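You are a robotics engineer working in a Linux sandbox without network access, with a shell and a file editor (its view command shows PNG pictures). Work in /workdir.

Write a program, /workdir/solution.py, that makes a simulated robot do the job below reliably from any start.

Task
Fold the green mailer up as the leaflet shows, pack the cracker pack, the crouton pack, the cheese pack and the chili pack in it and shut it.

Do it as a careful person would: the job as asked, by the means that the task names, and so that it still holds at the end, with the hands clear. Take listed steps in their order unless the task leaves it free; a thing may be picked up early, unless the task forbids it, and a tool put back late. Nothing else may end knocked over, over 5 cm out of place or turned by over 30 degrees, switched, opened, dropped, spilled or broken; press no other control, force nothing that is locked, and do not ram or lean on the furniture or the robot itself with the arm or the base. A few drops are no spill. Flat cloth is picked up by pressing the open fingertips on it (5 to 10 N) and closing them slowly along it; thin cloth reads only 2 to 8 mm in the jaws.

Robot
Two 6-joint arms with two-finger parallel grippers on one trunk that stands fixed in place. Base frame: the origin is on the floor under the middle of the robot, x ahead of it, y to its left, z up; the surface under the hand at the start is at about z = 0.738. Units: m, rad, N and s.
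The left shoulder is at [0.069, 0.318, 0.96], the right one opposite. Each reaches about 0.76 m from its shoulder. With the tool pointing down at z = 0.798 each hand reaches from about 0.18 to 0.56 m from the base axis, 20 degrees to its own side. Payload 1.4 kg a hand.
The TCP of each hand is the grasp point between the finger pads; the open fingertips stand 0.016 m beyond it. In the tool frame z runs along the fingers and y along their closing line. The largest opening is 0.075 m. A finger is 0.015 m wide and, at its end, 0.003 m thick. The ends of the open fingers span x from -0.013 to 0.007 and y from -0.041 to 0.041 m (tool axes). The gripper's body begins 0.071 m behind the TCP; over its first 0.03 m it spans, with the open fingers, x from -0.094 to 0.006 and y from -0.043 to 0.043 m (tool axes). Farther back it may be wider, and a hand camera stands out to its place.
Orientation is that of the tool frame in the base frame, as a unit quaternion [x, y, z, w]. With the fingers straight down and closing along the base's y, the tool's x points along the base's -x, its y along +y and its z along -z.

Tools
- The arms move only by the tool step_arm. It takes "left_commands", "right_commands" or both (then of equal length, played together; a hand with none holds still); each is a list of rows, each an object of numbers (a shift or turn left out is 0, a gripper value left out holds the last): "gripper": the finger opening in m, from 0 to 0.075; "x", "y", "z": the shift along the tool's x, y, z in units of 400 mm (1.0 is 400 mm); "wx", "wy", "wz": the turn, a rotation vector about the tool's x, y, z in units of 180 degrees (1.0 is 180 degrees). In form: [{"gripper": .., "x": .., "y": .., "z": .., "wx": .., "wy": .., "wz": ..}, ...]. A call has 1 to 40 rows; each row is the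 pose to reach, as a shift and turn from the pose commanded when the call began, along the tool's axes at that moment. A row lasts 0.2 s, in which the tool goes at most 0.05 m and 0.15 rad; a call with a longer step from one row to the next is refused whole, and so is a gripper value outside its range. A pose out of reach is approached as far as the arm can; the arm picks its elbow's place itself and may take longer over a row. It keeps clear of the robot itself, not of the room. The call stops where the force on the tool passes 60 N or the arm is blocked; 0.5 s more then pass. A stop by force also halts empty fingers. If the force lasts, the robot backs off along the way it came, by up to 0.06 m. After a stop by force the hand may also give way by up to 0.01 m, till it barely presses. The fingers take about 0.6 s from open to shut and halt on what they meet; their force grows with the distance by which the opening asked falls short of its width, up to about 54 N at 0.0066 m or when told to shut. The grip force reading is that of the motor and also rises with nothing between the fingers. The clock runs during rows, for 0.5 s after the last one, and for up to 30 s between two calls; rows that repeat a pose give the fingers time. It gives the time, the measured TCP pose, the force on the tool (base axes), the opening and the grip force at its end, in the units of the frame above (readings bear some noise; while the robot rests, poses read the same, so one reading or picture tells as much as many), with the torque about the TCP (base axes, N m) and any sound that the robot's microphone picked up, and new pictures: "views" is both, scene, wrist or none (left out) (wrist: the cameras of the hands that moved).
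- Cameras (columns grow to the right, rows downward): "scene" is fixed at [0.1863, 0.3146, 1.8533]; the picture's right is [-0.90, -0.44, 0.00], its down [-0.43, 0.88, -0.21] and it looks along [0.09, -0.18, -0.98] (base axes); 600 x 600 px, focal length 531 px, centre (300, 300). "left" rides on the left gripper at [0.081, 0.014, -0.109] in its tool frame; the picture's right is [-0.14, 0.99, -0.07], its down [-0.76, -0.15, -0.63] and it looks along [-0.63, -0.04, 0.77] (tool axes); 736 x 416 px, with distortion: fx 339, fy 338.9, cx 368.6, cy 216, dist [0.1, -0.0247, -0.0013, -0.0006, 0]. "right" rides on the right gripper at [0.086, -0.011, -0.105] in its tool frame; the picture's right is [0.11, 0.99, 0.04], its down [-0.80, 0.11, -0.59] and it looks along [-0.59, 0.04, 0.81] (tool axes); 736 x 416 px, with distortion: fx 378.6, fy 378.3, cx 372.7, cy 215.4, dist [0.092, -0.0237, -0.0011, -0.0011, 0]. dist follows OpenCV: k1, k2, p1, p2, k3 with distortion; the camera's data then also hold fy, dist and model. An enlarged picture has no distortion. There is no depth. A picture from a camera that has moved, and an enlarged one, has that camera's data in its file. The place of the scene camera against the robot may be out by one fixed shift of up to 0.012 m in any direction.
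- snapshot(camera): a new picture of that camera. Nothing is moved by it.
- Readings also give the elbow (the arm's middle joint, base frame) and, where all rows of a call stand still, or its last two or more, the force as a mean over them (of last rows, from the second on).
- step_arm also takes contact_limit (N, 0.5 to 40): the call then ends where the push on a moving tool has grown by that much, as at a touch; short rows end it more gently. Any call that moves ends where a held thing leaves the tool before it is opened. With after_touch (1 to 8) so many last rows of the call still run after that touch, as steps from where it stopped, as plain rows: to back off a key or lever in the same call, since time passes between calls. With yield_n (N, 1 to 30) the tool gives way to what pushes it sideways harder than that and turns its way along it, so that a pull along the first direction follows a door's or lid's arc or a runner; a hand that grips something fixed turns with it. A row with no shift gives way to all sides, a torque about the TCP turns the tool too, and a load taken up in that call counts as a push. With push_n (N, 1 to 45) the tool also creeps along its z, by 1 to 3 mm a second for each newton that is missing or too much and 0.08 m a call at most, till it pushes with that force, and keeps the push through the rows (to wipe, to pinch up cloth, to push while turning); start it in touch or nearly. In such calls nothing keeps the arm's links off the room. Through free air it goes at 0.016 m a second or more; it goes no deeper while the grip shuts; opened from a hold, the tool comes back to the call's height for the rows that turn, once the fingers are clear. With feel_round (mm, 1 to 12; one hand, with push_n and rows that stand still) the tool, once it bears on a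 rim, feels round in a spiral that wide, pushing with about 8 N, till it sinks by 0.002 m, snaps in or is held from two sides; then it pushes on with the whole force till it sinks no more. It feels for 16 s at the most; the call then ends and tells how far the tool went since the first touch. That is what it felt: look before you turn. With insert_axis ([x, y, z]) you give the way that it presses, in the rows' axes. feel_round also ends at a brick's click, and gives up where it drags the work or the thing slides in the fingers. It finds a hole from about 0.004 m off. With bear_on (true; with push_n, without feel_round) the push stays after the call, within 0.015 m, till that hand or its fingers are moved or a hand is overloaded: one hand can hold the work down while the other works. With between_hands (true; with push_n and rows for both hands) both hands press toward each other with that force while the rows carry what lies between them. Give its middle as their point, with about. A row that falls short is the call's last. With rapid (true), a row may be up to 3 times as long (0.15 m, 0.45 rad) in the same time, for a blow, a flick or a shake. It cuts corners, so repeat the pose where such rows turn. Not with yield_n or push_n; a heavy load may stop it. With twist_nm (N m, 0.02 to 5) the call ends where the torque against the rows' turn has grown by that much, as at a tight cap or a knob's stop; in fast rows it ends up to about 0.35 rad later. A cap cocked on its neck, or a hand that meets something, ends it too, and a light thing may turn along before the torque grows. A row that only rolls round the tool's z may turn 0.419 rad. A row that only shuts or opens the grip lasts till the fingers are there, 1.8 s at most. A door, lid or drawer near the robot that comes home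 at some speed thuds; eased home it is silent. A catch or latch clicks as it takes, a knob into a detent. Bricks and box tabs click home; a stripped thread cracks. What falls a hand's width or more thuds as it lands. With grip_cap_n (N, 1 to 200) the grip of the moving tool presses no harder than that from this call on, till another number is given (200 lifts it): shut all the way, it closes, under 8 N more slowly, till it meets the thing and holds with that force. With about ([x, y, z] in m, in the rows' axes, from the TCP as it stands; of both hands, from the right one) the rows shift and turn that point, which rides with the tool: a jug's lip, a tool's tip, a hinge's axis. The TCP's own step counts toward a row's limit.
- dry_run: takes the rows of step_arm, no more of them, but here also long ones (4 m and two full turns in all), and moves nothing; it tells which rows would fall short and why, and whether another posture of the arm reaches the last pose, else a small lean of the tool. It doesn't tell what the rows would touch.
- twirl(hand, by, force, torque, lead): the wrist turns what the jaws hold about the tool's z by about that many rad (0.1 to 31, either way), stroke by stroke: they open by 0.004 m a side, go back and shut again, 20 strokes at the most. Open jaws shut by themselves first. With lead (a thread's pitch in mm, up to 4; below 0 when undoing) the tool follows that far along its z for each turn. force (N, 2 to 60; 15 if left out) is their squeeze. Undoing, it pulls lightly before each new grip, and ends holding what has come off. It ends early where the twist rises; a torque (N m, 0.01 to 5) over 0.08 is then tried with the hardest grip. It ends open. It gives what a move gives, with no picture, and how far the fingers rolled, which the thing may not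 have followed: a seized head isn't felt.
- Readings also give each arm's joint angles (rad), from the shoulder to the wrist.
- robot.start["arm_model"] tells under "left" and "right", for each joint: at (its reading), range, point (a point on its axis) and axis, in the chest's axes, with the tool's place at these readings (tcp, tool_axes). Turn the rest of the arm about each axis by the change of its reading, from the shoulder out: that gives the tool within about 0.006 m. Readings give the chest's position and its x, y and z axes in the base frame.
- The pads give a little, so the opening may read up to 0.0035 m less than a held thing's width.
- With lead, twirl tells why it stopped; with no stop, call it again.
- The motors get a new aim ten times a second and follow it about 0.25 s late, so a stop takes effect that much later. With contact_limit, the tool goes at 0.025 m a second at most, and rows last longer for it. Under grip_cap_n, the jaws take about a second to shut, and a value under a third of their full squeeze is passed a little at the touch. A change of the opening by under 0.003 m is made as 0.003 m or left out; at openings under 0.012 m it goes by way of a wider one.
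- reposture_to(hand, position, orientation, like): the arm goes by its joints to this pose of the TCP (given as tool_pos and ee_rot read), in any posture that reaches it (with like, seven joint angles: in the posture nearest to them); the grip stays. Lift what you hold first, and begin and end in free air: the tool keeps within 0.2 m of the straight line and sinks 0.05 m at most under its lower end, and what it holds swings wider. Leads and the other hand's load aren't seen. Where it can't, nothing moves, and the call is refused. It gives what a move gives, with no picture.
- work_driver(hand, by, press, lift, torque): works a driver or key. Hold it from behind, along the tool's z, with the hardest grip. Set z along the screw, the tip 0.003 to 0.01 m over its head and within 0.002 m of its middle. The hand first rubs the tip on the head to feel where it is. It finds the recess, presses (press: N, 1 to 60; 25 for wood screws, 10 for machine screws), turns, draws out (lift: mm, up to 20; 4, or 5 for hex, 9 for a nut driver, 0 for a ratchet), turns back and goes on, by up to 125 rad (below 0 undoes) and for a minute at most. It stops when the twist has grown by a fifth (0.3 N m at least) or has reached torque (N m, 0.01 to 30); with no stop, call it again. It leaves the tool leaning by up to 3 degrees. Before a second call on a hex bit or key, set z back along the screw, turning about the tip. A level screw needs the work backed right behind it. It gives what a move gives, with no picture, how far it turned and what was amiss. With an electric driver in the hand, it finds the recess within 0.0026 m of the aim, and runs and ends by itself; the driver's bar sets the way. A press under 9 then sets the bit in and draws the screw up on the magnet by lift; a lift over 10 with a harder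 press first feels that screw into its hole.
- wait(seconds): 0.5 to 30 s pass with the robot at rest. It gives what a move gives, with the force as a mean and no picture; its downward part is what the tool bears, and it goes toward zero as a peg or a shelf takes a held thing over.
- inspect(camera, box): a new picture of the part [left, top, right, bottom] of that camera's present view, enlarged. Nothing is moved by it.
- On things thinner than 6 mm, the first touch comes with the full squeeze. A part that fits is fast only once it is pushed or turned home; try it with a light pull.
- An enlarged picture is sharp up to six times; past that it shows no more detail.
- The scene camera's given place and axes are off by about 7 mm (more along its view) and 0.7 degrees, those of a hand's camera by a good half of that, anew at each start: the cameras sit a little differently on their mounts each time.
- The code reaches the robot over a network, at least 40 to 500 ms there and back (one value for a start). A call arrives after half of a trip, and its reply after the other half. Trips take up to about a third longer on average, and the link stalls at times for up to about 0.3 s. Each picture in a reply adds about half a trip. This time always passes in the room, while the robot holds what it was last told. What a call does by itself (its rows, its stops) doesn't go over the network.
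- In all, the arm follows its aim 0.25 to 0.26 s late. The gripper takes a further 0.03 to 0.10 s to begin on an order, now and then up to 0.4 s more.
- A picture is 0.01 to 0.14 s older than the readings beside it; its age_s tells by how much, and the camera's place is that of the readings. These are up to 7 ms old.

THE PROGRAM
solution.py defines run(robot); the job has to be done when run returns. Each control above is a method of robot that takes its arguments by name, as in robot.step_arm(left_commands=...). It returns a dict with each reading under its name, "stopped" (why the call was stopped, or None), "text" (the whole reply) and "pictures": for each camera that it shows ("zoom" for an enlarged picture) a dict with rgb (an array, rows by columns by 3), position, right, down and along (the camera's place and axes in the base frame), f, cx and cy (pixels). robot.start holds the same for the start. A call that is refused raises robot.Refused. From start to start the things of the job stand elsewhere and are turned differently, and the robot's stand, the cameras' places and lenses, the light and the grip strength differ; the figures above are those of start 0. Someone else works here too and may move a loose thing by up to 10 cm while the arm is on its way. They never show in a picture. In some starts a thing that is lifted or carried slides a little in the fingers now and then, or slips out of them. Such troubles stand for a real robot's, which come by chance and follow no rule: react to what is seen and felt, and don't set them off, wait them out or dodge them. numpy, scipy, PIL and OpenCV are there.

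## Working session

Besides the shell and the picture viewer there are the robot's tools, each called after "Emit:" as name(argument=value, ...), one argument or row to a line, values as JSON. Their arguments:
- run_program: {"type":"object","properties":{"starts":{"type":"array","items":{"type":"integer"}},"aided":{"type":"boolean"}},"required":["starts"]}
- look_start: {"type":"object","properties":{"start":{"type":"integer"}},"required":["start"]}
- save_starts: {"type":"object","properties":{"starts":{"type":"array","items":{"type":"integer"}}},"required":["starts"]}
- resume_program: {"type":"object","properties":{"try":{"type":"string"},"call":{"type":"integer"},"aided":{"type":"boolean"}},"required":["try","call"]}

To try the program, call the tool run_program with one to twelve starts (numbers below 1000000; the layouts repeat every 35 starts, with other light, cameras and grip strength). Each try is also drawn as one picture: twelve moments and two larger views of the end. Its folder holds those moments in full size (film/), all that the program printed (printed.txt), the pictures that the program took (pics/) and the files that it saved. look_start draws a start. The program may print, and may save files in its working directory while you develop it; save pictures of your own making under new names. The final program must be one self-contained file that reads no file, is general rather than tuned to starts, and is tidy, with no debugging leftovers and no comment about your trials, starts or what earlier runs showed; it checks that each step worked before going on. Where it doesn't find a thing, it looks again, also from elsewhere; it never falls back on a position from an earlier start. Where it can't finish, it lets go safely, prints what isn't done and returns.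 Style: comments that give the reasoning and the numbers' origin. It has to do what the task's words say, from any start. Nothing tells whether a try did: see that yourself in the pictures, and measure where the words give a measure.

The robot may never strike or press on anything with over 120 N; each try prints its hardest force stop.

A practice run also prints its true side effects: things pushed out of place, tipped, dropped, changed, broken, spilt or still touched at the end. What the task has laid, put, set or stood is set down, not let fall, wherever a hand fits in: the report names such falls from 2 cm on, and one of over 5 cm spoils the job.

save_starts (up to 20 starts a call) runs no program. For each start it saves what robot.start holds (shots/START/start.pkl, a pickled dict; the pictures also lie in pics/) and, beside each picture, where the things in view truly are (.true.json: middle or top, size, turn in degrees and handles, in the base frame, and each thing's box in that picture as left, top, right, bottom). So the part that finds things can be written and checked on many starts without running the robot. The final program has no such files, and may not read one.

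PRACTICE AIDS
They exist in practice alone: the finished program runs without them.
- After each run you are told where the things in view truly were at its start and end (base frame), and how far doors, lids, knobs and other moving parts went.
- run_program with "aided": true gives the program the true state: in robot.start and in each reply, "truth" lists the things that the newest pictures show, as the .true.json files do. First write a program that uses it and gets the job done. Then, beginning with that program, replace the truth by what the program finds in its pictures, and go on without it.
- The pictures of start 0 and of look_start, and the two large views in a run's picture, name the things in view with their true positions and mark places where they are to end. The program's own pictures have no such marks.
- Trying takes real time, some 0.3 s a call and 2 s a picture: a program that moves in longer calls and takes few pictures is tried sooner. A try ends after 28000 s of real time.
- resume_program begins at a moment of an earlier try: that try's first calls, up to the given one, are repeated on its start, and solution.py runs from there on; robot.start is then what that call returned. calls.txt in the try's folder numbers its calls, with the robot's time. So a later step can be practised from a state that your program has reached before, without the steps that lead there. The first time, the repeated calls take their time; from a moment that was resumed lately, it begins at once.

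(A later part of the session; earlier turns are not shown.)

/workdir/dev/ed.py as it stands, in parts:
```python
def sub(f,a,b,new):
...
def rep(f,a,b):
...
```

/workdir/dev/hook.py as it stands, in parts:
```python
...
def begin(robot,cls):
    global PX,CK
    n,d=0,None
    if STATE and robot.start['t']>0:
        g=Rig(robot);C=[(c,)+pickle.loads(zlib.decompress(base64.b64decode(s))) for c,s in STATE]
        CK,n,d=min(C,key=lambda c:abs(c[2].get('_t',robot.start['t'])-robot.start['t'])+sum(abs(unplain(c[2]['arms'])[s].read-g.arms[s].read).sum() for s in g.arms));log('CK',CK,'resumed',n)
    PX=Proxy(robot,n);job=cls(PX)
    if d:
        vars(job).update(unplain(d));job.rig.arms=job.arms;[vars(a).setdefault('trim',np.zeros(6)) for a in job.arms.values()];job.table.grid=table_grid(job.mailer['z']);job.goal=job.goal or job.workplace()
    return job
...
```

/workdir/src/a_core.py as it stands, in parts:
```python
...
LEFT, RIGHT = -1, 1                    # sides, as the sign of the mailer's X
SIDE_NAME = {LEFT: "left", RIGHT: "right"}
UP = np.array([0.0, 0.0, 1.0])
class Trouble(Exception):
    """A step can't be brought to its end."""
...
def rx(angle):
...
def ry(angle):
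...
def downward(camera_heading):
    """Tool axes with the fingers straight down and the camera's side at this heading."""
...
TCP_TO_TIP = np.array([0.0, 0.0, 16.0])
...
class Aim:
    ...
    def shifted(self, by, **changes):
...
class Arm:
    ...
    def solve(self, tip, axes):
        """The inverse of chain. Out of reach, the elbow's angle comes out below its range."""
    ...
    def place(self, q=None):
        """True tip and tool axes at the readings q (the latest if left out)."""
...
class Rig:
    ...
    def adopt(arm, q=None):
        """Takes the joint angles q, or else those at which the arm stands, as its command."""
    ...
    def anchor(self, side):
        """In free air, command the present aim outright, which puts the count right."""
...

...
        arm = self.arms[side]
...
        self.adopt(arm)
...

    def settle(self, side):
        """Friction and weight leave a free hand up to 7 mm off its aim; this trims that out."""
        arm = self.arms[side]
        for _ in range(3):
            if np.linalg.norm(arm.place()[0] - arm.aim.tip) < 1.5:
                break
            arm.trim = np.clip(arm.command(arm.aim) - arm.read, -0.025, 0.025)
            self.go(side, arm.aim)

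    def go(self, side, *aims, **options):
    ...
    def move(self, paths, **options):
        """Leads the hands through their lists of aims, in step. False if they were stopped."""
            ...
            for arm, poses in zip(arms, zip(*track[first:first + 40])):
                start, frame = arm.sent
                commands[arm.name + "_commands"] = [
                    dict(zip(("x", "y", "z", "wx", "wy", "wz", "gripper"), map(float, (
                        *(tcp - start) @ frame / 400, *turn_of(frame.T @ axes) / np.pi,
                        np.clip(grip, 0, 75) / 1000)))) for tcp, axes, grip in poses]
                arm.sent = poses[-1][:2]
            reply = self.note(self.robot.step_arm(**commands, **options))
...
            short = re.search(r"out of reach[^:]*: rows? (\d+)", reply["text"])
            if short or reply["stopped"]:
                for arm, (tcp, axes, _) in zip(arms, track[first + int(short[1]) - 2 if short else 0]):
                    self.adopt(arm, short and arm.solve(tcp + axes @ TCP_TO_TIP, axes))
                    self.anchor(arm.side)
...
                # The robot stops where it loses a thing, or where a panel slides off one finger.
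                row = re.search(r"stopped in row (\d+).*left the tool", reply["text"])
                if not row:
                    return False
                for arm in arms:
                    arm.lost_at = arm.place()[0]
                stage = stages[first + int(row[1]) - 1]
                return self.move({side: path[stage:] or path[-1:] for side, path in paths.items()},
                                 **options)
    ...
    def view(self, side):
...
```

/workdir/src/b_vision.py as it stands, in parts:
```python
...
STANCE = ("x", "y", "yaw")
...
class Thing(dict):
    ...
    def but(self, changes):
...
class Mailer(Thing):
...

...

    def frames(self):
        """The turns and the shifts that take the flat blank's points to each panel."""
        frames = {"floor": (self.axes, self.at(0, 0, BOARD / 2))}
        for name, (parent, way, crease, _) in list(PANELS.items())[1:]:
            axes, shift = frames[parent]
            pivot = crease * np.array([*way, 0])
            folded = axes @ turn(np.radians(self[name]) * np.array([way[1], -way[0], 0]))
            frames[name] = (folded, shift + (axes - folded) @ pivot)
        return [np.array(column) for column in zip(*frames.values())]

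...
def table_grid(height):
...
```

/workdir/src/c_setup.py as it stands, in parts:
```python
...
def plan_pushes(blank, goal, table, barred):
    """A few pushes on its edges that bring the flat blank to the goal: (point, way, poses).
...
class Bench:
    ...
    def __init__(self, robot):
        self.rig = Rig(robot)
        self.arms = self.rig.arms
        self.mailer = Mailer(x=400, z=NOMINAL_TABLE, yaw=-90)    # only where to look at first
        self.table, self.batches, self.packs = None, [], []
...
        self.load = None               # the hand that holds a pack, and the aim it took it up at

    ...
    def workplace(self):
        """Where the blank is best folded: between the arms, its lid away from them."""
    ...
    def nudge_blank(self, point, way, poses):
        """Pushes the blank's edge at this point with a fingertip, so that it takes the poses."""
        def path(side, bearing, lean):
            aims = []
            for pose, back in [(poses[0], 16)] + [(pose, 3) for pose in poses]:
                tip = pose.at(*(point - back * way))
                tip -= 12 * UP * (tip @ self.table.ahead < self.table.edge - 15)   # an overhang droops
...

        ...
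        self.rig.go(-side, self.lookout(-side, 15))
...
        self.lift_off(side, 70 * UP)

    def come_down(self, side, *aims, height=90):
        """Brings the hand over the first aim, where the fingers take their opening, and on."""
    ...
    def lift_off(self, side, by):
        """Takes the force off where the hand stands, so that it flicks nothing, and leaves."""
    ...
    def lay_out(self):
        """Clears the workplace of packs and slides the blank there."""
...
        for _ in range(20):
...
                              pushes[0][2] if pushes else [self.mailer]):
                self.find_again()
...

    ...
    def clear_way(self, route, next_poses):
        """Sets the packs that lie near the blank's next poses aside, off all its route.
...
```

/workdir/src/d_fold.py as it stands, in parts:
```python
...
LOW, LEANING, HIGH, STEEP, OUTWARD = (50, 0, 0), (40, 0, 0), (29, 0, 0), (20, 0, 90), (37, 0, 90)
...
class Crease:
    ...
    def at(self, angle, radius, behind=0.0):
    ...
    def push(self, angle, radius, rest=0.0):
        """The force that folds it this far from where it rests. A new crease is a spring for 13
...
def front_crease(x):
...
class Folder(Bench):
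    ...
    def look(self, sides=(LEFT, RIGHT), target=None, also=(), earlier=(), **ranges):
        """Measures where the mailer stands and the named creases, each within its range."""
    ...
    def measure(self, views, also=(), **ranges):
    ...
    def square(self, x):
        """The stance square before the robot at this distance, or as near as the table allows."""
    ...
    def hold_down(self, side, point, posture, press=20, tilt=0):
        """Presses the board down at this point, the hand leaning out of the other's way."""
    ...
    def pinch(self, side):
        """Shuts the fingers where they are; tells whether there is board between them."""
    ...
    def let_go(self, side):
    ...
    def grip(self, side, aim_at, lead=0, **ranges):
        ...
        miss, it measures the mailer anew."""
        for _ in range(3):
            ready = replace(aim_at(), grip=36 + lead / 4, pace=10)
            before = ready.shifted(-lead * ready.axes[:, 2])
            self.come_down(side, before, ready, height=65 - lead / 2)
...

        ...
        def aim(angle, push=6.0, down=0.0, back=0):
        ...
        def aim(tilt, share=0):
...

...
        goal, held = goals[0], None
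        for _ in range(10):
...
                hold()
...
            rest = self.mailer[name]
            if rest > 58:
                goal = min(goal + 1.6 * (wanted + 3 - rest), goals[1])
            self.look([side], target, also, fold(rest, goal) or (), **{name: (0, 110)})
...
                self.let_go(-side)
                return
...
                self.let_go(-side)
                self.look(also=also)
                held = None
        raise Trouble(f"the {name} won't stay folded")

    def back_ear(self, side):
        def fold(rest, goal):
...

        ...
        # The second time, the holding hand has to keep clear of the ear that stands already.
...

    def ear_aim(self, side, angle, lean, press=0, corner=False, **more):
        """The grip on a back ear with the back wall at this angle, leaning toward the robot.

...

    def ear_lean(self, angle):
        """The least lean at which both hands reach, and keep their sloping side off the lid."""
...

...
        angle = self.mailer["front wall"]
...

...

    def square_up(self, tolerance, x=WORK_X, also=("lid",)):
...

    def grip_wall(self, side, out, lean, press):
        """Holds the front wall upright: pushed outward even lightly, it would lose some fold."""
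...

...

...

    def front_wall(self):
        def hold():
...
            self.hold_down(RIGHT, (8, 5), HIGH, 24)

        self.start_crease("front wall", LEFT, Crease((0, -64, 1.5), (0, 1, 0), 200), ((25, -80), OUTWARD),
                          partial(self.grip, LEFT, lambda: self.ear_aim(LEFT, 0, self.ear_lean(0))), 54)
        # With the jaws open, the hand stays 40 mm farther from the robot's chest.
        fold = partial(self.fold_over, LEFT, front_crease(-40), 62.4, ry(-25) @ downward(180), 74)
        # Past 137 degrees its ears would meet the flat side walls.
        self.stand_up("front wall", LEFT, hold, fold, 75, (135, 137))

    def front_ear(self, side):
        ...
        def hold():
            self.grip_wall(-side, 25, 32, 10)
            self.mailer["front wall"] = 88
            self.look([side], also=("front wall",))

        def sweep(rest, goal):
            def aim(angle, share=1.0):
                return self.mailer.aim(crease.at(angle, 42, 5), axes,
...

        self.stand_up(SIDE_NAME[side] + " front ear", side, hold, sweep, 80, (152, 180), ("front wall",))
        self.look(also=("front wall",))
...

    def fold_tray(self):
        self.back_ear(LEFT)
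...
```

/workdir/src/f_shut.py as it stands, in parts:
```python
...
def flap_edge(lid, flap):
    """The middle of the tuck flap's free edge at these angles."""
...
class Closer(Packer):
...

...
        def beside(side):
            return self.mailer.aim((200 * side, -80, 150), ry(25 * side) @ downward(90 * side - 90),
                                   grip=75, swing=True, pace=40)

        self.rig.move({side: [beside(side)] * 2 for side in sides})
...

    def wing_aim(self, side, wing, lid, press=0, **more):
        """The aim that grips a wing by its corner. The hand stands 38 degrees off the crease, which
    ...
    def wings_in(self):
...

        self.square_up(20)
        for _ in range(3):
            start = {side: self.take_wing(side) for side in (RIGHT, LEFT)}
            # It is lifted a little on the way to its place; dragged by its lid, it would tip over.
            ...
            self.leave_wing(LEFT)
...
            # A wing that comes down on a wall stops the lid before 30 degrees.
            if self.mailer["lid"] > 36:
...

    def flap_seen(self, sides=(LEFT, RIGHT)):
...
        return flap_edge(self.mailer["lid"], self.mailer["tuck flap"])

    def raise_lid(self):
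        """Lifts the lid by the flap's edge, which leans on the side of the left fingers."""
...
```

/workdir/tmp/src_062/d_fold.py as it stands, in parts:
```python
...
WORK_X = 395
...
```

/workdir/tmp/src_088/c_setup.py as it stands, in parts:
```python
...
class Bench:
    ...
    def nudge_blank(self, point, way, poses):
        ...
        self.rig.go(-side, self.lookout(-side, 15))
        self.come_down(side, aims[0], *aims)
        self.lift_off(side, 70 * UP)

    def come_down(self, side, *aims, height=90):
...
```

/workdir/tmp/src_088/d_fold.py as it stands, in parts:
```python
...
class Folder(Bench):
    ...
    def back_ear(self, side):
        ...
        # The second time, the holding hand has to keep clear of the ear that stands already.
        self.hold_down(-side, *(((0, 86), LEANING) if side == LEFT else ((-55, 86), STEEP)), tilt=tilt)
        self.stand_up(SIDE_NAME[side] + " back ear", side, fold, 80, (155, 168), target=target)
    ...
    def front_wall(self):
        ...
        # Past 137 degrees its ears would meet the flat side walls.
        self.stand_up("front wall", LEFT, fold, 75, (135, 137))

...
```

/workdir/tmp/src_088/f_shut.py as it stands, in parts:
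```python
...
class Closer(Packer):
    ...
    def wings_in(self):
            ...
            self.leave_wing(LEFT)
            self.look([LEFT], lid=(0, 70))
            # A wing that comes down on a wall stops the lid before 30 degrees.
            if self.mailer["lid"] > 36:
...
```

```bash
cd /workdir && python3 - <<'E'
exec(open('dev/ed.py').read())
sub('a','            # After a stop the command is where','                # The robot stops where it loses','''            # After a stop the command is where the arm stands, also that of an arm at rest; after
            # a row that would meet the robot itself, it is about that row.
            short = re.search(r"out of reach[^:]*: rows? (\\d+)", reply["text"])
            if short or reply["stopped"]:
                for arm, (tcp, axes, _) in zip(arms, track[first + int(short[1]) - 2 if short else 0]):
                    self.adopt(arm, short and arm.solve(tcp + axes @ TCP_TO_TIP, axes))
                    self.anchor(arm.side)
                for side in self.arms.keys() - paths.keys() if reply["stopped"] else ():
                    self.restore(side)
''')
rep('a','''    def settle(self, side):''','''    def restore(self, side):
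        """Takes up again the aim, and with it the push, that a stop has wiped out."""
        arm = self.arms[side]
        aims, trim = {hand: [other.aim] for hand, other in self.arms.items()}, arm.trim.copy()
        self.adopt(arm)
        self.anchor(side)
        arm.trim = trim
        self.move(aims)

    def settle(self, side):''')
rep('c','''        self.come_down(side, aims[0], *aims)
        self.lift_off(side, 70 * UP)
''','''        self.come_down(side, aims[0], aims[0])
        # Where the table comes sooner than expected, the fingers would bear on it too hard.
        early = max(self.arms[side].place()[0][2] - aims[0].tip[2] - 1.5, 0)
        aims = [aim.shifted(early * UP) for aim in aims]
        # Friction holds the tip back by 20 mm or so; it catches up as it is eased off the table.
        self.rig.go(side, *aims, aims[-1].shifted(9 * UP, pace=1.2))
        self.lift_off(side, 70 * UP)
''')
rep('c','''        self.table, self.batches, self.packs = None, [], []
''','''        self.table, self.batches, self.packs = None, [], []
        self.goal = None               # the flat blank as it is to lie for folding
''')
rep('c','''        goal, barred = self.workplace(), []
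        for _ in range(20):
            before, pushes = self.mailer, plan_pushes(self.mailer, goal, self.table, barred)
            if self.clear_way([pose for push in pushes for pose in push[2]] + [goal],''','''        self.goal, barred = self.workplace(), []
        for _ in range(20):
            before, pushes = self.mailer, plan_pushes(self.mailer, self.goal, self.table, barred)
            if self.clear_way([pose for push in pushes for pose in push[2]] + [self.goal],''')
sub('d','    def stand_up(','    def back_ear(','''    def stand_up(self, name, side, hold, fold, wanted, goals, also=(), target=None):
        """Holds the blank by hold() and folds a panel by fold(rest, goal), till it stands at the
        wanted angle by itself. If the farthest goal leaves it short, later steps draw it upright."""
        goal, held = goals[0], None
        for _ in range(10):
            if not held:
                hold()
                held = copy(self.mailer)
            rest = self.mailer[name]
            if rest > 58:
                goal = min(goal + 1.6 * (wanted + 3 - rest), goals[1])
            self.look([side], target, also, fold(rest, goal) or (), **{name: (0, 110)})
            if self.mailer[name] >= (wanted if goal < goals[1] else 58):
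                self.let_go(-side)
                return
            if self.mailer.off(held) > 25:      # it has slid under the hand
                self.let_go(-side)
                self.look(also=also)
                held = None
        raise Trouble(f"the {name} won't stay folded")

''')
sub('d','''        self.hold_down(-side, *(((0, 86), LEANING)''','    def ear_aim(','''        point, posture = ((0, 86), LEANING) if side == LEFT else ((-55, 86), STEEP)
        hold = partial(self.hold_down, -side, point, posture, tilt=tilt)
        self.stand_up(SIDE_NAME[side] + " back ear", side, hold, fold, 80, (155, 168), target=target)
        self.draw_blank()

''')
rep('d','''    def grip_wall(self''','''    def ear_handle(self):
        return self.ear_aim(LEFT, 0, self.ear_lean(0))

    def wall_handle(self):
        angle = self.mailer["front wall"]
        return self.mailer.aim(front_crease(-35).at(angle, 41), rx(90 - angle) @ ry(-32) @ downward(180),
                               pace=8)

    def draw_to(self, stance, tolerance, handle, also=()):
        """Draws the mailer to a stance by the grip handle(), if it is more than that far off."""
        for _ in range(3):
            if self.mailer.off(self.mailer.but(stance)) < tolerance:
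                return
            self.come_down(LEFT, replace(handle(), grip=36), height=55)
            if self.pinch(LEFT):
                lifted = replace(handle(), force=2 * UP)
                self.mailer = self.mailer.but(stance)
                self.rig.go(LEFT, lifted, replace(handle(), force=2 * UP), handle())
            self.let_go(LEFT)
            self.look(also=also)

    def draw_blank(self):
        """A standing ear is a handle for the way that pushes have left, or that the blank has slid."""
        stance = {name: self.goal[name] for name in STANCE}
        if self.mailer.off(self.goal) > 30:
            route = [self.mailer, self.mailer.but(stance)]
            if self.clear_way(route, route):
                self.look()
            self.draw_to(stance, 30, partial(self.ear_aim, LEFT, 0, self.ear_lean(0)))

    def square_up(self, tolerance, x=WORK_X, also=("lid",)):
        self.draw_to(self.square(x), tolerance, self.wall_handle, also)

    def grip_wall(self''')
sub('d','    def ear_handle','    def wall_handle','')
sub('d','''    def square_up(self, tolerance, x=WORK_X, also=("lid",)):
        """Draws''','    def fold_tray','')
rep('d','''    def front_wall(self):
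''','''    def front_wall(self):
        def hold():
            self.draw_blank()
            self.hold_down(RIGHT, (8, 5), HIGH, 24)

''')
rep('d','''        self.hold_down(RIGHT, (8, 5), HIGH, 24)
        # Past''','''        # Past''')
rep('d','"front wall", LEFT, fold, 75','"front wall", LEFT, hold, fold, 75')
rep('d','''        def sweep(rest, goal):
''','''        def hold():
            self.grip_wall(-side, 25, 32, 10)
            self.mailer["front wall"] = 88
            self.look([side], also=("front wall",))

        def sweep(rest, goal):
''')
rep('d','''        self.grip_wall(-side, 25, 32, 10)
        self.mailer["front wall"] = 88
        self.look([side], also=("front wall",))
        self.stand_up(SIDE_NAME[side] + " front ear", side, sweep,''','''        self.stand_up(SIDE_NAME[side] + " front ear", side, hold, sweep,''')
rep('b','''    def frames(self):''','''    def off(self, other):
        """How far the floor's back corners lie from the other's, at most."""
        return max(np.linalg.norm((self.at(x, 64, 0) - other.at(x, 64, 0))[:2]) for x in (-100, 100))

    def frames(self):''')
rep('f','''        for _ in range(3):
            self.square_up(20)
            start''','''        self.square_up(20)
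        for _ in range(3):
            start''')
rep('f','''            self.look([LEFT], lid=(0, 70))
''','''            self.look([LEFT], earlier=self.side_views([LEFT]), lid=(0, 70))
''')
sub('f','    def flap_seen(','    def raise_lid','''    def flap_seen(self, sides=(LEFT, RIGHT)):
        """Where the flap's edge is."""
        self.measure(self.side_views(sides), lid=(35, 95), tuck_flap=(4, 112))
        return flap_edge(self.mailer["lid"], self.mailer["tuck flap"])

''')
rep('f','''    def wing_aim(''','''    def side_views(self, sides):
        """Views in which the lid and its flap show in profile."""
        def beside(side):
            return self.mailer.aim((200 * side, -80, 150), ry(25 * side) @ downward(90 * side - 90),
                                   grip=75, swing=True, pace=40)

        self.rig.move({side: [beside(side)] * 2 for side in sides})
        return [self.rig.view(side) for side in sides]

    def wing_aim(''')
rep('h',"job.table.grid=table_grid(job.mailer['z'])","job.table.grid=table_grid(job.mailer['z']);job.goal=job.goal or job.workplace()")
E
grep -n 'def stand_up' -A24 src/d_fold.py | tail -n 3; K='(bw|fw|[lr](be|fe|iw|ow|wt|lw))' W=110 bash dev/sec.sh 089_43 packed shut | grep -E 'shoehorn:1|tuck_in:(1|2)[0-9]' | head -9; grep -B3 -A3 -E 'stopped' runs/087_start43/log.txt | cut -c1-190 | head -8; cat dev/sum.sh
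```

```text
215-        def fold(rest, goal):
216-            # From 11 degrees on, its edge stands high enough for a fingertip to pass under.
217-            if rest > 11:
 #790 shoehorn:10 l tip[29 -79 81] off[-9 -1 -1] w0 F[1.9 4.7 -1.6] d(2 14 -7) l=64 tf=55
 #791 shoehorn:12 l tip[32 -48 78] off[-6 2 0] w0 F[1.4 3.4 -0.4] d(2 16 -7) l=54 tf=90
 #792 shoehorn:17 l tip[36 -42 56] off[-2 13 8] w0 F[0.6 -1.7 -1.5] d(2 16 -7) l=58 tf=104
 #799 tuck_in:12 r tip[55 -4 120] off[-5 25 23] w0 F[-2.3 -2.5 -13.8] d(5 14 -8) l=58 tf=103
 #800 tuck_in:18 l tip[38 -45 57] off[-1 0 1] w0 F[0.2 0.1 -0.3] d(5 13 -8) l=58 tf=103
 #801 tuck_in:21 l tip[-31 -82 144] off[1 -1 -2] w0 F[-1.1 -0.8 1.7] d(-4 9 -31) l=53 tf=49
 #818 shoehorn:10 l tip[37 -55 93] off[-1 23 11] w0 F[0.3 2.1 -1.6] d(1 -2 0) l=44 tf=100
 #819 shoehorn:12 l tip[38 -39 89] off[0 11 11] w0 F[0.3 2.8 -1.1] d(1 -2 0) l=43 tf=115
 #820 shoehorn:17 l tip[37 -49 51] off[-1 6 3] w0 F[-0.1 -1.1 -0.5] d(-0 1 -1) l=62 tf=111
LOOK 0.4s #483 t=890 est(398.0 0.7 -89.1) d(-5.0 1.3 -2.1 0.1) tilt0 fw=90/90 bw=88/89 l=-1/0 lfe=?/91 lbe=90/92 low=?/15 lwt=?/3 liw=?/3 rfe=89/91 rbe=89/90 row=17/15 rwt=0/2 riw=0/4 rlw=6/
 #487 roll_side:20 l tip[-264 25 11] off[0 0 -1] w0 F[0.3 -0. -0.5] d(-1 -5 0) bw=88 fw=90 rbe=89 rfe=89 rlw=6 row=17
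 #489 roll_side:21 l tip[-83 29 16] off[4 4 4] w36 F[1.1 2. -21.2] d(5 -1 -1) lbe=90 lfe=90 liw=54 low=90 lwt=99 rbe=90 rfe=91 row=17
   > 490 stopped in row 9 (right hand): the force on the tool passed its limit at 60 N (the readings are from after the stop); the commande
 #492 roll_side:26 l tip[-90 36 23] off[0 0 0] w9 F[0.2 0.5 -0.5] d(9 5 -1) TILT1 lbe=90 lfe=90 liw=109 low=90 lwt=71 rbe=91 rfe=90 row=17
   > 493 heard: click, click
 #493 roll_side:30 l tip[-93 28 14] off[3 3 2] w20 F[-0. -1.1 -25.2] d(5 2 -1) lbe=90 lfe=90 liw=90 low=90 lwt=89 rbe=90 rfe=90 row=17
#!/bin/bash
# sum.sh run : one short block per start
for d in $(ls -d runs/$1_start* | sort -V); do echo "== ${d#runs/}: $(grep -oE '^CK [a-zA-Z]+ #[0-9]+' $d/log.txt | sed 's/CK //; s/ #/:/' | tr '\n' ' ') | $(grep -E '^(TROUBLE|real|[A-Za-z]*Error)' $d/log.txt | tr '\n' ' ' | cut -c1-170)"; grep -E '^   > ' $d/log.txt | grep -v 'heard: click' | sed -E 's/ hand ?: row.? [0-9, -]+ \(row [0-9]+: the arm would//; s/stopped in row [0-9]+ //; s/^   >//; s/; short by.*//; s/\[.*\]//' | cut -c1-70 | head -${N:-6} | tr '\n' ';'; echo; done
```

```bash
cd /workdir && ls && ls src dev tmp | head -120 && wc -l src/*.py
```

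```text
dev
pics
runs
shots
solution.py
src
start0
tmp
dev:
base0.py
build.py
cut.sh
dry.py
dry2.py
dry3.py
dry_steps.py
drylib.py
e1.py
e2.py
e3.py
e4.py
e5.py
e6.py
e63.py
e79.py
e80.py
e81.py
ed.py
f1.py
f2.py
f3.py
full.py
g1.py
g2.py
g3.py
g4.py
g5.py
g6.py
g7.py
g8.py
geom.py
h1.py
h2.py
h3.py
h4.py
h5.py
hook.py
kin0.py
lg.sh
lk.py
mont.py
pp.py
sec.sh
sum.sh

src:
a_core.py
b_vision.py
c_setup.py
d_fold.py
e_pack.py
f_shut.py

tmp:
batch.pkl
c.py
col.py
ev.py
ev2.py
ev2_087.pkl
ev2_088.pkl
ev2s.py
ev_new.txt
ev_old.txt
fit.py
g.py
geo.py
grips.py
m.png
m.py
m0.png
m12.png
m6.png
mem.txt
near
near_new.pkl
near_old.pkl
pk.py
pk2.py
pk3.py
pk_070.pkl
pk_086.pkl
pnp.py
r.png
rect.py
rect2.py
s1.py
sc.py
solution_070.py
src_060
src_062
src_068
src_070
src_086
src_087
src_088
st.py
t1.py
t10.py
t11.py
t12.py
t13.py
t14.py
t15.py
t16.py
t17.py
t18.py
t19.py
t2.py
t20.py
t21.py
t22.py
t23.py
t3.py
t4.py
t5.py
t6.py
t7.py
   336 src/a_core.py
   484 src/b_vision.py
   500 src/c_setup.py
   496 src/d_fold.py
    73 src/e_pack.py
   235 src/f_shut.py
  2124 total
```

```bash
cd /workdir && cat src/a_core.py
```

```text
"""Folds the green mailer, packs the four packs in it and shuts it.

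Lengths are in mm, forces in N and angles in degrees (joint angles in rad).
"""
import re
from contextlib import suppress
from copy import copy
from dataclasses import dataclass, replace
from functools import partial
from itertools import product

import cv2
import numpy as np
from scipy.optimize import least_squares
from scipy.spatial.transform import Rotation

LEFT, RIGHT = -1, 1                    # sides, as the sign of the mailer's X
SIDE_NAME = {LEFT: "left", RIGHT: "right"}
UP = np.array([0.0, 0.0, 1.0])


class Trouble(Exception):
    """A step can't be brought to its end."""


def turn(vector):
    """Rotation matrix of a rotation vector in rad."""
    return cv2.Rodrigues(np.array(vector, float))[0]


def turn_of(matrix):
    """Rotation vector in rad of a rotation matrix."""
    return Rotation.from_matrix(matrix).as_rotvec()


def rx(angle):
    return turn([np.radians(angle), 0, 0])


def ry(angle):
    return turn([0, np.radians(angle), 0])


def rz(angle):
    return turn([0, 0, np.radians(angle)])


def cos(angle):
    return np.cos(np.radians(angle))


def sin(angle):
    return np.sin(np.radians(angle))


def heading(vector):
    return np.degrees(np.arctan2(vector[1], vector[0]))


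def wrap(angle, period=360):
    return (angle + period / 2) % period - period / 2


def downward(camera_heading):
    """Tool axes with the fingers straight down and the camera's side at this heading."""
    return rz(camera_heading) @ np.diag([1.0, -1.0, -1.0])


# ---------------------------------------------------------------- the arms

# Link lengths and joint ranges as in robot.start["arm_model"], the ranges less 2 degrees.
SHOULDER_OUT, UPPER_ARM, FOREARM, WRIST_LINK, ELBOW_BEND = 20.0, 264.0, 252.3, 74.0, 0.2402
WRIST_TO_TIP = np.array([44.0, 0.0, 182.2])
TCP_TO_TIP = np.array([0.0, 0.0, 16.0])
RAIL = np.array([6.0, 0.0, -87.0])     # the edge of the rail that the fingers run on, from the tip
JOINT_LOW = np.array([-2.5, -1.536, 0.33, -1.536, -1.536, -2.059])
JOINT_HIGH = np.array([2.5, 2.059, 3.054, 1.536, 1.536, 2.059])
# The joints act as springs toward their command (N mm per rad: motor torque over lag), so
# a force at the fingertips is made by commanding the joints that much past where they are.
JOINT_SPRING = np.array([78.0, 75.0, 75.0, 10.5, 10.5, 10.5]) * 1000
# What the readings leave out, with its likely size: the joints' zeros, their flex per metre
# of lever under the hand's weight, and the shift and turn of the shoulder and of the camera.
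ERROR_SIZE = np.repeat([0.035, 0.035, 0.03, 0.03, 5.0, 0.012, 3.0, 0.008], 3)


def hand_shape(opening, margin):
    """Corners of the two fingers, their rail, the wrist and the camera: tool axes, from the tip."""
    def solid(*cuts):
        return np.array([(x, y, z + margin) for z, left, right, near, far in cuts
                         for x in (left - margin, right + margin)
                         for y in (near - margin, far + margin)])

    inner = opening / 2
    finger = solid((0, -5, 6, inner, inner + 3), (-70, -93, 6, inner, inner + 23),
                   (-87, -93, 6, inner, inner + 23))
    return (finger, finger * (1, -1, 1), solid((-87, -97, 6, -43, 43), (-104, -97, 6, -43, 43)),
            solid((-104, -73, -15, -29, 29), (-150, -104, 16, -60, 60), (-250, -104, 16, -60, 60)),
            solid((-105, 65, 100, -20, 20), (-140, 65, 100, -20, 20)))


@dataclass
class Aim:
    """Where the middle of the fingertips shall be, and the force they shall exert there."""
    tip: np.ndarray
    axes: np.ndarray
    force: np.ndarray = (0.0, 0.0, 0.0)
    grip: float = 0.0                  # opening
    pace: float = 30.0                 # travel per row of 0.2 s
    swing: bool = False                # go evenly by the joints, not in a straight line
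    at: np.ndarray = (0.0, 0.0, 0.0)   # where on the hand the force acts, if not at the tips

    def shifted(self, by, **changes):
        return replace(self, tip=self.tip + by, **changes)


class Arm:
    """Kinematics of one arm, both as the readings have it and as it truly stands."""

    def __init__(self, side):
        self.side, self.name = side, SIDE_NAME[side]
        self.shoulder = np.array([60.0, -300.0 * side, 960.0])
        self.error, self.trim = np.zeros(len(ERROR_SIZE)), np.zeros(6)
        self.read = self.width = self.squeeze = None
        self.sent = self.aim = self.adrift = self.lost_at = None

    def chain(self, q, at=(0, 0, 0)):
        """Tip and tool axes as read at joint angles q, and a hand's point's speed per joint."""
        plane = turn([0, 0, q[0]])
        place = self.shoulder + plane[:, 0] * SHOULDER_OUT
        pivots, spindles = [self.shoulder], [UP] + [plane[:, 1]] * 3
        for length, pitch in ((UPPER_ARM, q[1]), (FOREARM, q[1] + q[2] - ELBOW_BEND),
                              (WRIST_LINK, sum(q[1:4]))):
            pivots.append(place)
            place = place + length * (plane[:, 0] * np.sin(pitch) + UP * np.cos(pitch))
        wrist = plane @ turn([0, sum(q[1:4]), 0]) @ turn([q[4], 0, 0])
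        axes = wrist @ turn([0, 0, q[5]])
        tip = place + axes @ WRIST_TO_TIP
        spindles += [wrist[:, 0], wrist[:, 2]]
        return tip, axes, np.cross(spindles, tip + axes @ at - np.array(pivots + [place, place]))

    def solve(self, tip, axes):
        """The inverse of chain. Out of reach, the elbow's angle comes out below its range."""
        wrist = tip - axes @ WRIST_TO_TIP - self.shoulder
        bearing = np.arctan2(wrist[1], wrist[0])
        local = turn([0, 0, -bearing]) @ axes
        pitch = np.arctan2(local[0, 2], local[2, 2]) % (2 * np.pi)
        out = np.hypot(*wrist[:2]) - SHOULDER_OUT - WRIST_LINK * np.sin(pitch)
        up = wrist[2] - WRIST_LINK * np.cos(pitch)
        stretch = (out ** 2 + up ** 2 - UPPER_ARM ** 2 - FOREARM ** 2) / (2 * UPPER_ARM * FOREARM)
        bend = np.arccos(np.clip(stretch, -1, 1))
        lift = np.arctan2(out, up) - np.arctan2(FOREARM * np.sin(bend),
                                                UPPER_ARM + FOREARM * np.cos(bend))
        elbow = bend + ELBOW_BEND
        return np.array([bearing, lift, elbow, pitch - lift - elbow,
                         -np.arcsin(np.clip(local[1, 2], -1, 1)),
                         np.arctan2(local[1, 0], local[1, 1])])

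    def slack(self, q):
        """How far the joints truly stand from their readings q."""
        return self.error[:6] - self.error[6:12] * self.chain(q)[2][:, 2] / 1000

    def place(self, q=None):
        """True tip and tool axes at the readings q (the latest if left out)."""
        q = self.read if q is None else q
        tip, axes, _ = self.chain(q + self.slack(q))
        lean = turn(self.error[15:18])
        return self.shoulder + self.error[12:15] + lean @ (tip - self.shoulder), lean @ axes

    def camera(self, q, position, axes):
        """True place and axes of the hand's camera from those that its picture gives."""
        read_tip, read_axes, _ = self.chain(q)
        tip, tool = self.place(q)
        return (tip + tool @ ((position - read_tip) @ read_axes + self.error[18:21]),
                tool @ turn(self.error[21:24]) @ read_axes.T @ axes)

    def command(self, aim):
        """Joint angles to command for an aim."""
        lean = turn(self.error[15:18])
        q = self.solve(self.shoulder + (aim.tip - self.shoulder - self.error[12:15]) @ lean,
                       lean.T @ aim.axes)
        return (q - self.slack(q - self.error[:6]) + self.trim
                + self.chain(q, aim.at)[2] @ aim.force / JOINT_SPRING)

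    def margin(self, *aims):
        """The least room (rad) that these aims leave to the end of a joint's range."""
        q = np.array([self.command(aim) for aim in aims])
        return min((q - JOINT_LOW).min(), (JOINT_HIGH - q).min())

    def digging(self, aim, way):
        """How much harder the tip bears down for each N that holds it back on this way. As on a
        shovel, friction jams it on the table once this passes 1."""
        speeds = self.chain(self.command(aim))[2]
        force = np.linalg.solve(speeds.T / JOINT_SPRING @ speeds, way)
        return -force[2] / (force @ way)

    def rows_to(self, aim):
        """How many rows the way from the present aim to this one takes."""
        q0, q1 = self.command(self.aim), self.command(aim)
        (tip0, axes0, _), (tip1, axes1, _) = self.chain(q0), self.chain(q1)
        angle = max(np.linalg.norm(turn_of(axes0.T @ axes1)), np.abs(q1 - q0).max() / 1.5)
        return int(max(np.linalg.norm(tip1 - tip0) / aim.pace, angle / 0.12)) + 1

    def between(self, aim, share):
        """The TCP pose to send at this share of the way from the present aim to this one."""
        old = self.aim
        if aim.swing:
            q = (1 - share) * self.command(old) + share * self.command(aim)
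        else:
            q = self.command(Aim(old.tip + share * (aim.tip - old.tip),
                                 old.axes @ turn(share * turn_of(old.axes.T @ aim.axes)),
                                 old.force + share * np.subtract(aim.force, old.force),
                                 at=old.at + share * np.subtract(aim.at, old.at)))
        tip, axes, _ = self.chain(np.clip(q, JOINT_LOW, JOINT_HIGH))
        return tip - axes @ TCP_TO_TIP, axes


class Rig:
    """The robot, moved by aims. Rows are relative, so it keeps count of what it has sent."""

    def __init__(self, robot):
        self.robot = robot
        self.arms = {side: Arm(side) for side in (LEFT, RIGHT)}
        self.clicks = 0
        self.note(robot.start)
        for arm in self.arms.values():
            self.adopt(arm)

    def note(self, reply):
        self.clicks += str(reply.get("heard")).count("click")
        for arm in self.arms.values():
            axes = Rotation.from_quat(reply[arm.name + "_ee_rot"]).as_matrix()
            tip = 1000 * np.array(reply[arm.name + "_tool_pos"]) + axes @ TCP_TO_TIP
            arm.read, arm.width = arm.solve(tip, axes), 1000 * reply[arm.name + "_width"]
            arm.squeeze = reply[arm.name + "_grasp_force"]
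        return reply

    @staticmethod
    def adopt(arm, q=None):
        """Takes the joint angles q, or else those at which the arm stands, as its command."""
        arm.aim = Aim(*arm.place(q), grip=arm.aim.grip if arm.aim else arm.width)
        arm.trim *= 0
        arm.sent, arm.adrift = arm.between(arm.aim, 1), True

    def anchor(self, side):
        """In free air, command the present aim outright, which puts the count right."""
        arm = self.arms[side]
        try:
            if arm.adrift:
                self.note(self.robot.reposture_to(
                    hand=arm.name, position=(arm.sent[0] / 1000).tolist(),
                    orientation=Rotation.from_matrix(arm.sent[1]).as_quat().tolist()))
            arm.adrift = False
        except self.robot.Refused:
            pass

    def restore(self, side):
        """Takes up again the aim, and with it the push, that a stop has wiped out."""
        arm = self.arms[side]
        aims, trim = {hand: [other.aim] for hand, other in self.arms.items()}, arm.trim.copy()
        self.adopt(arm)
        self.anchor(side)
        arm.trim = trim
        self.move(aims)

    def settle(self, side):
        """Friction and weight leave a free hand up to 7 mm off its aim; this trims that out."""
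        arm = self.arms[side]
        for _ in range(3):
            if np.linalg.norm(arm.place()[0] - arm.aim.tip) < 1.5:
                break
            arm.trim = np.clip(arm.command(arm.aim) - arm.read, -0.025, 0.025)
            self.go(side, arm.aim)

    def go(self, side, *aims, **options):
        return self.move({side: aims}, **options)

    def move(self, paths, **options):
        """Leads the hands through their lists of aims, in step. False if they were stopped."""
        arms = [self.arms[side] for side in paths]
        track, stages = [[(*arm.sent, arm.aim.grip) for arm in arms]], [0]
        for i in range(max(map(len, paths.values()))):
            pairs = [(arm, paths[arm.side][min(i, len(paths[arm.side]) - 1)]) for arm in arms]
            for arm, aim in pairs:
                arm.trim *= not aim.swing
            least = max(arm.rows_to(aim) for arm, aim in pairs)
            for count in range(least, 4 * least + 4):
                leg = [[(*arm.between(aim, k / count), aim.grip) for arm, aim in pairs]
                       for k in range(1, count + 1)]
                # A row may go 50 mm and 0.15 rad.
                if all(np.linalg.norm(b[0] - a[0]) < 48 and np.trace(a[1].T @ b[1]) > 2.979
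                       for old, new in zip(track[-1:] + leg, leg) for a, b in zip(old, new)):
                    break
            else:
                raise Trouble("an arm has no smooth way to where it is needed")
            track += leg
            stages += [i] * count
            for arm, aim in pairs:
                arm.aim = replace(aim, swing=False)
        for first in range(1, len(track), 40):
            commands = {}
            for arm, poses in zip(arms, zip(*track[first:first + 40])):
                start, frame = arm.sent
                commands[arm.name + "_commands"] = [
                    dict(zip(("x", "y", "z", "wx", "wy", "wz", "gripper"), map(float, (
                        *(tcp - start) @ frame / 400, *turn_of(frame.T @ axes) / np.pi,
                        np.clip(grip, 0, 75) / 1000)))) for tcp, axes, grip in poses]
                arm.sent = poses[-1][:2]
            reply = self.note(self.robot.step_arm(**commands, **options))
            # After a stop the command is where the arm stands, also that of an arm at rest; after
            # a row that would meet the robot itself, it is about that row.
            short = re.search(r"out of reach[^:]*: rows? (\d+)", reply["text"])
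            if short or reply["stopped"]:
                for arm, (tcp, axes, _) in zip(arms, track[first + int(short[1]) - 2 if short else 0]):
                    self.adopt(arm, short and arm.solve(tcp + axes @ TCP_TO_TIP, axes))
                    self.anchor(arm.side)
                for side in self.arms.keys() - paths.keys() if reply["stopped"] else ():
                    self.restore(side)
                # The robot stops where it loses a thing, or where a panel slides off one finger.
                row = re.search(r"stopped in row (\d+).*left the tool", reply["text"])
                if not row:
                    return False
                for arm in arms:
                    arm.lost_at = arm.place()[0]
                stage = stages[first + int(row[1]) - 1]
                return self.move({side: path[stage:] or path[-1:] for side, path in paths.items()},
                                 **options)
        return True

    def view(self, side):
        arm = self.arms[side]
        return View(self.robot.snapshot(camera=arm.name)["pictures"][arm.name], arm)

    def overview(self):
        return View(self.robot.snapshot(camera="scene")["pictures"]["scene"])
```

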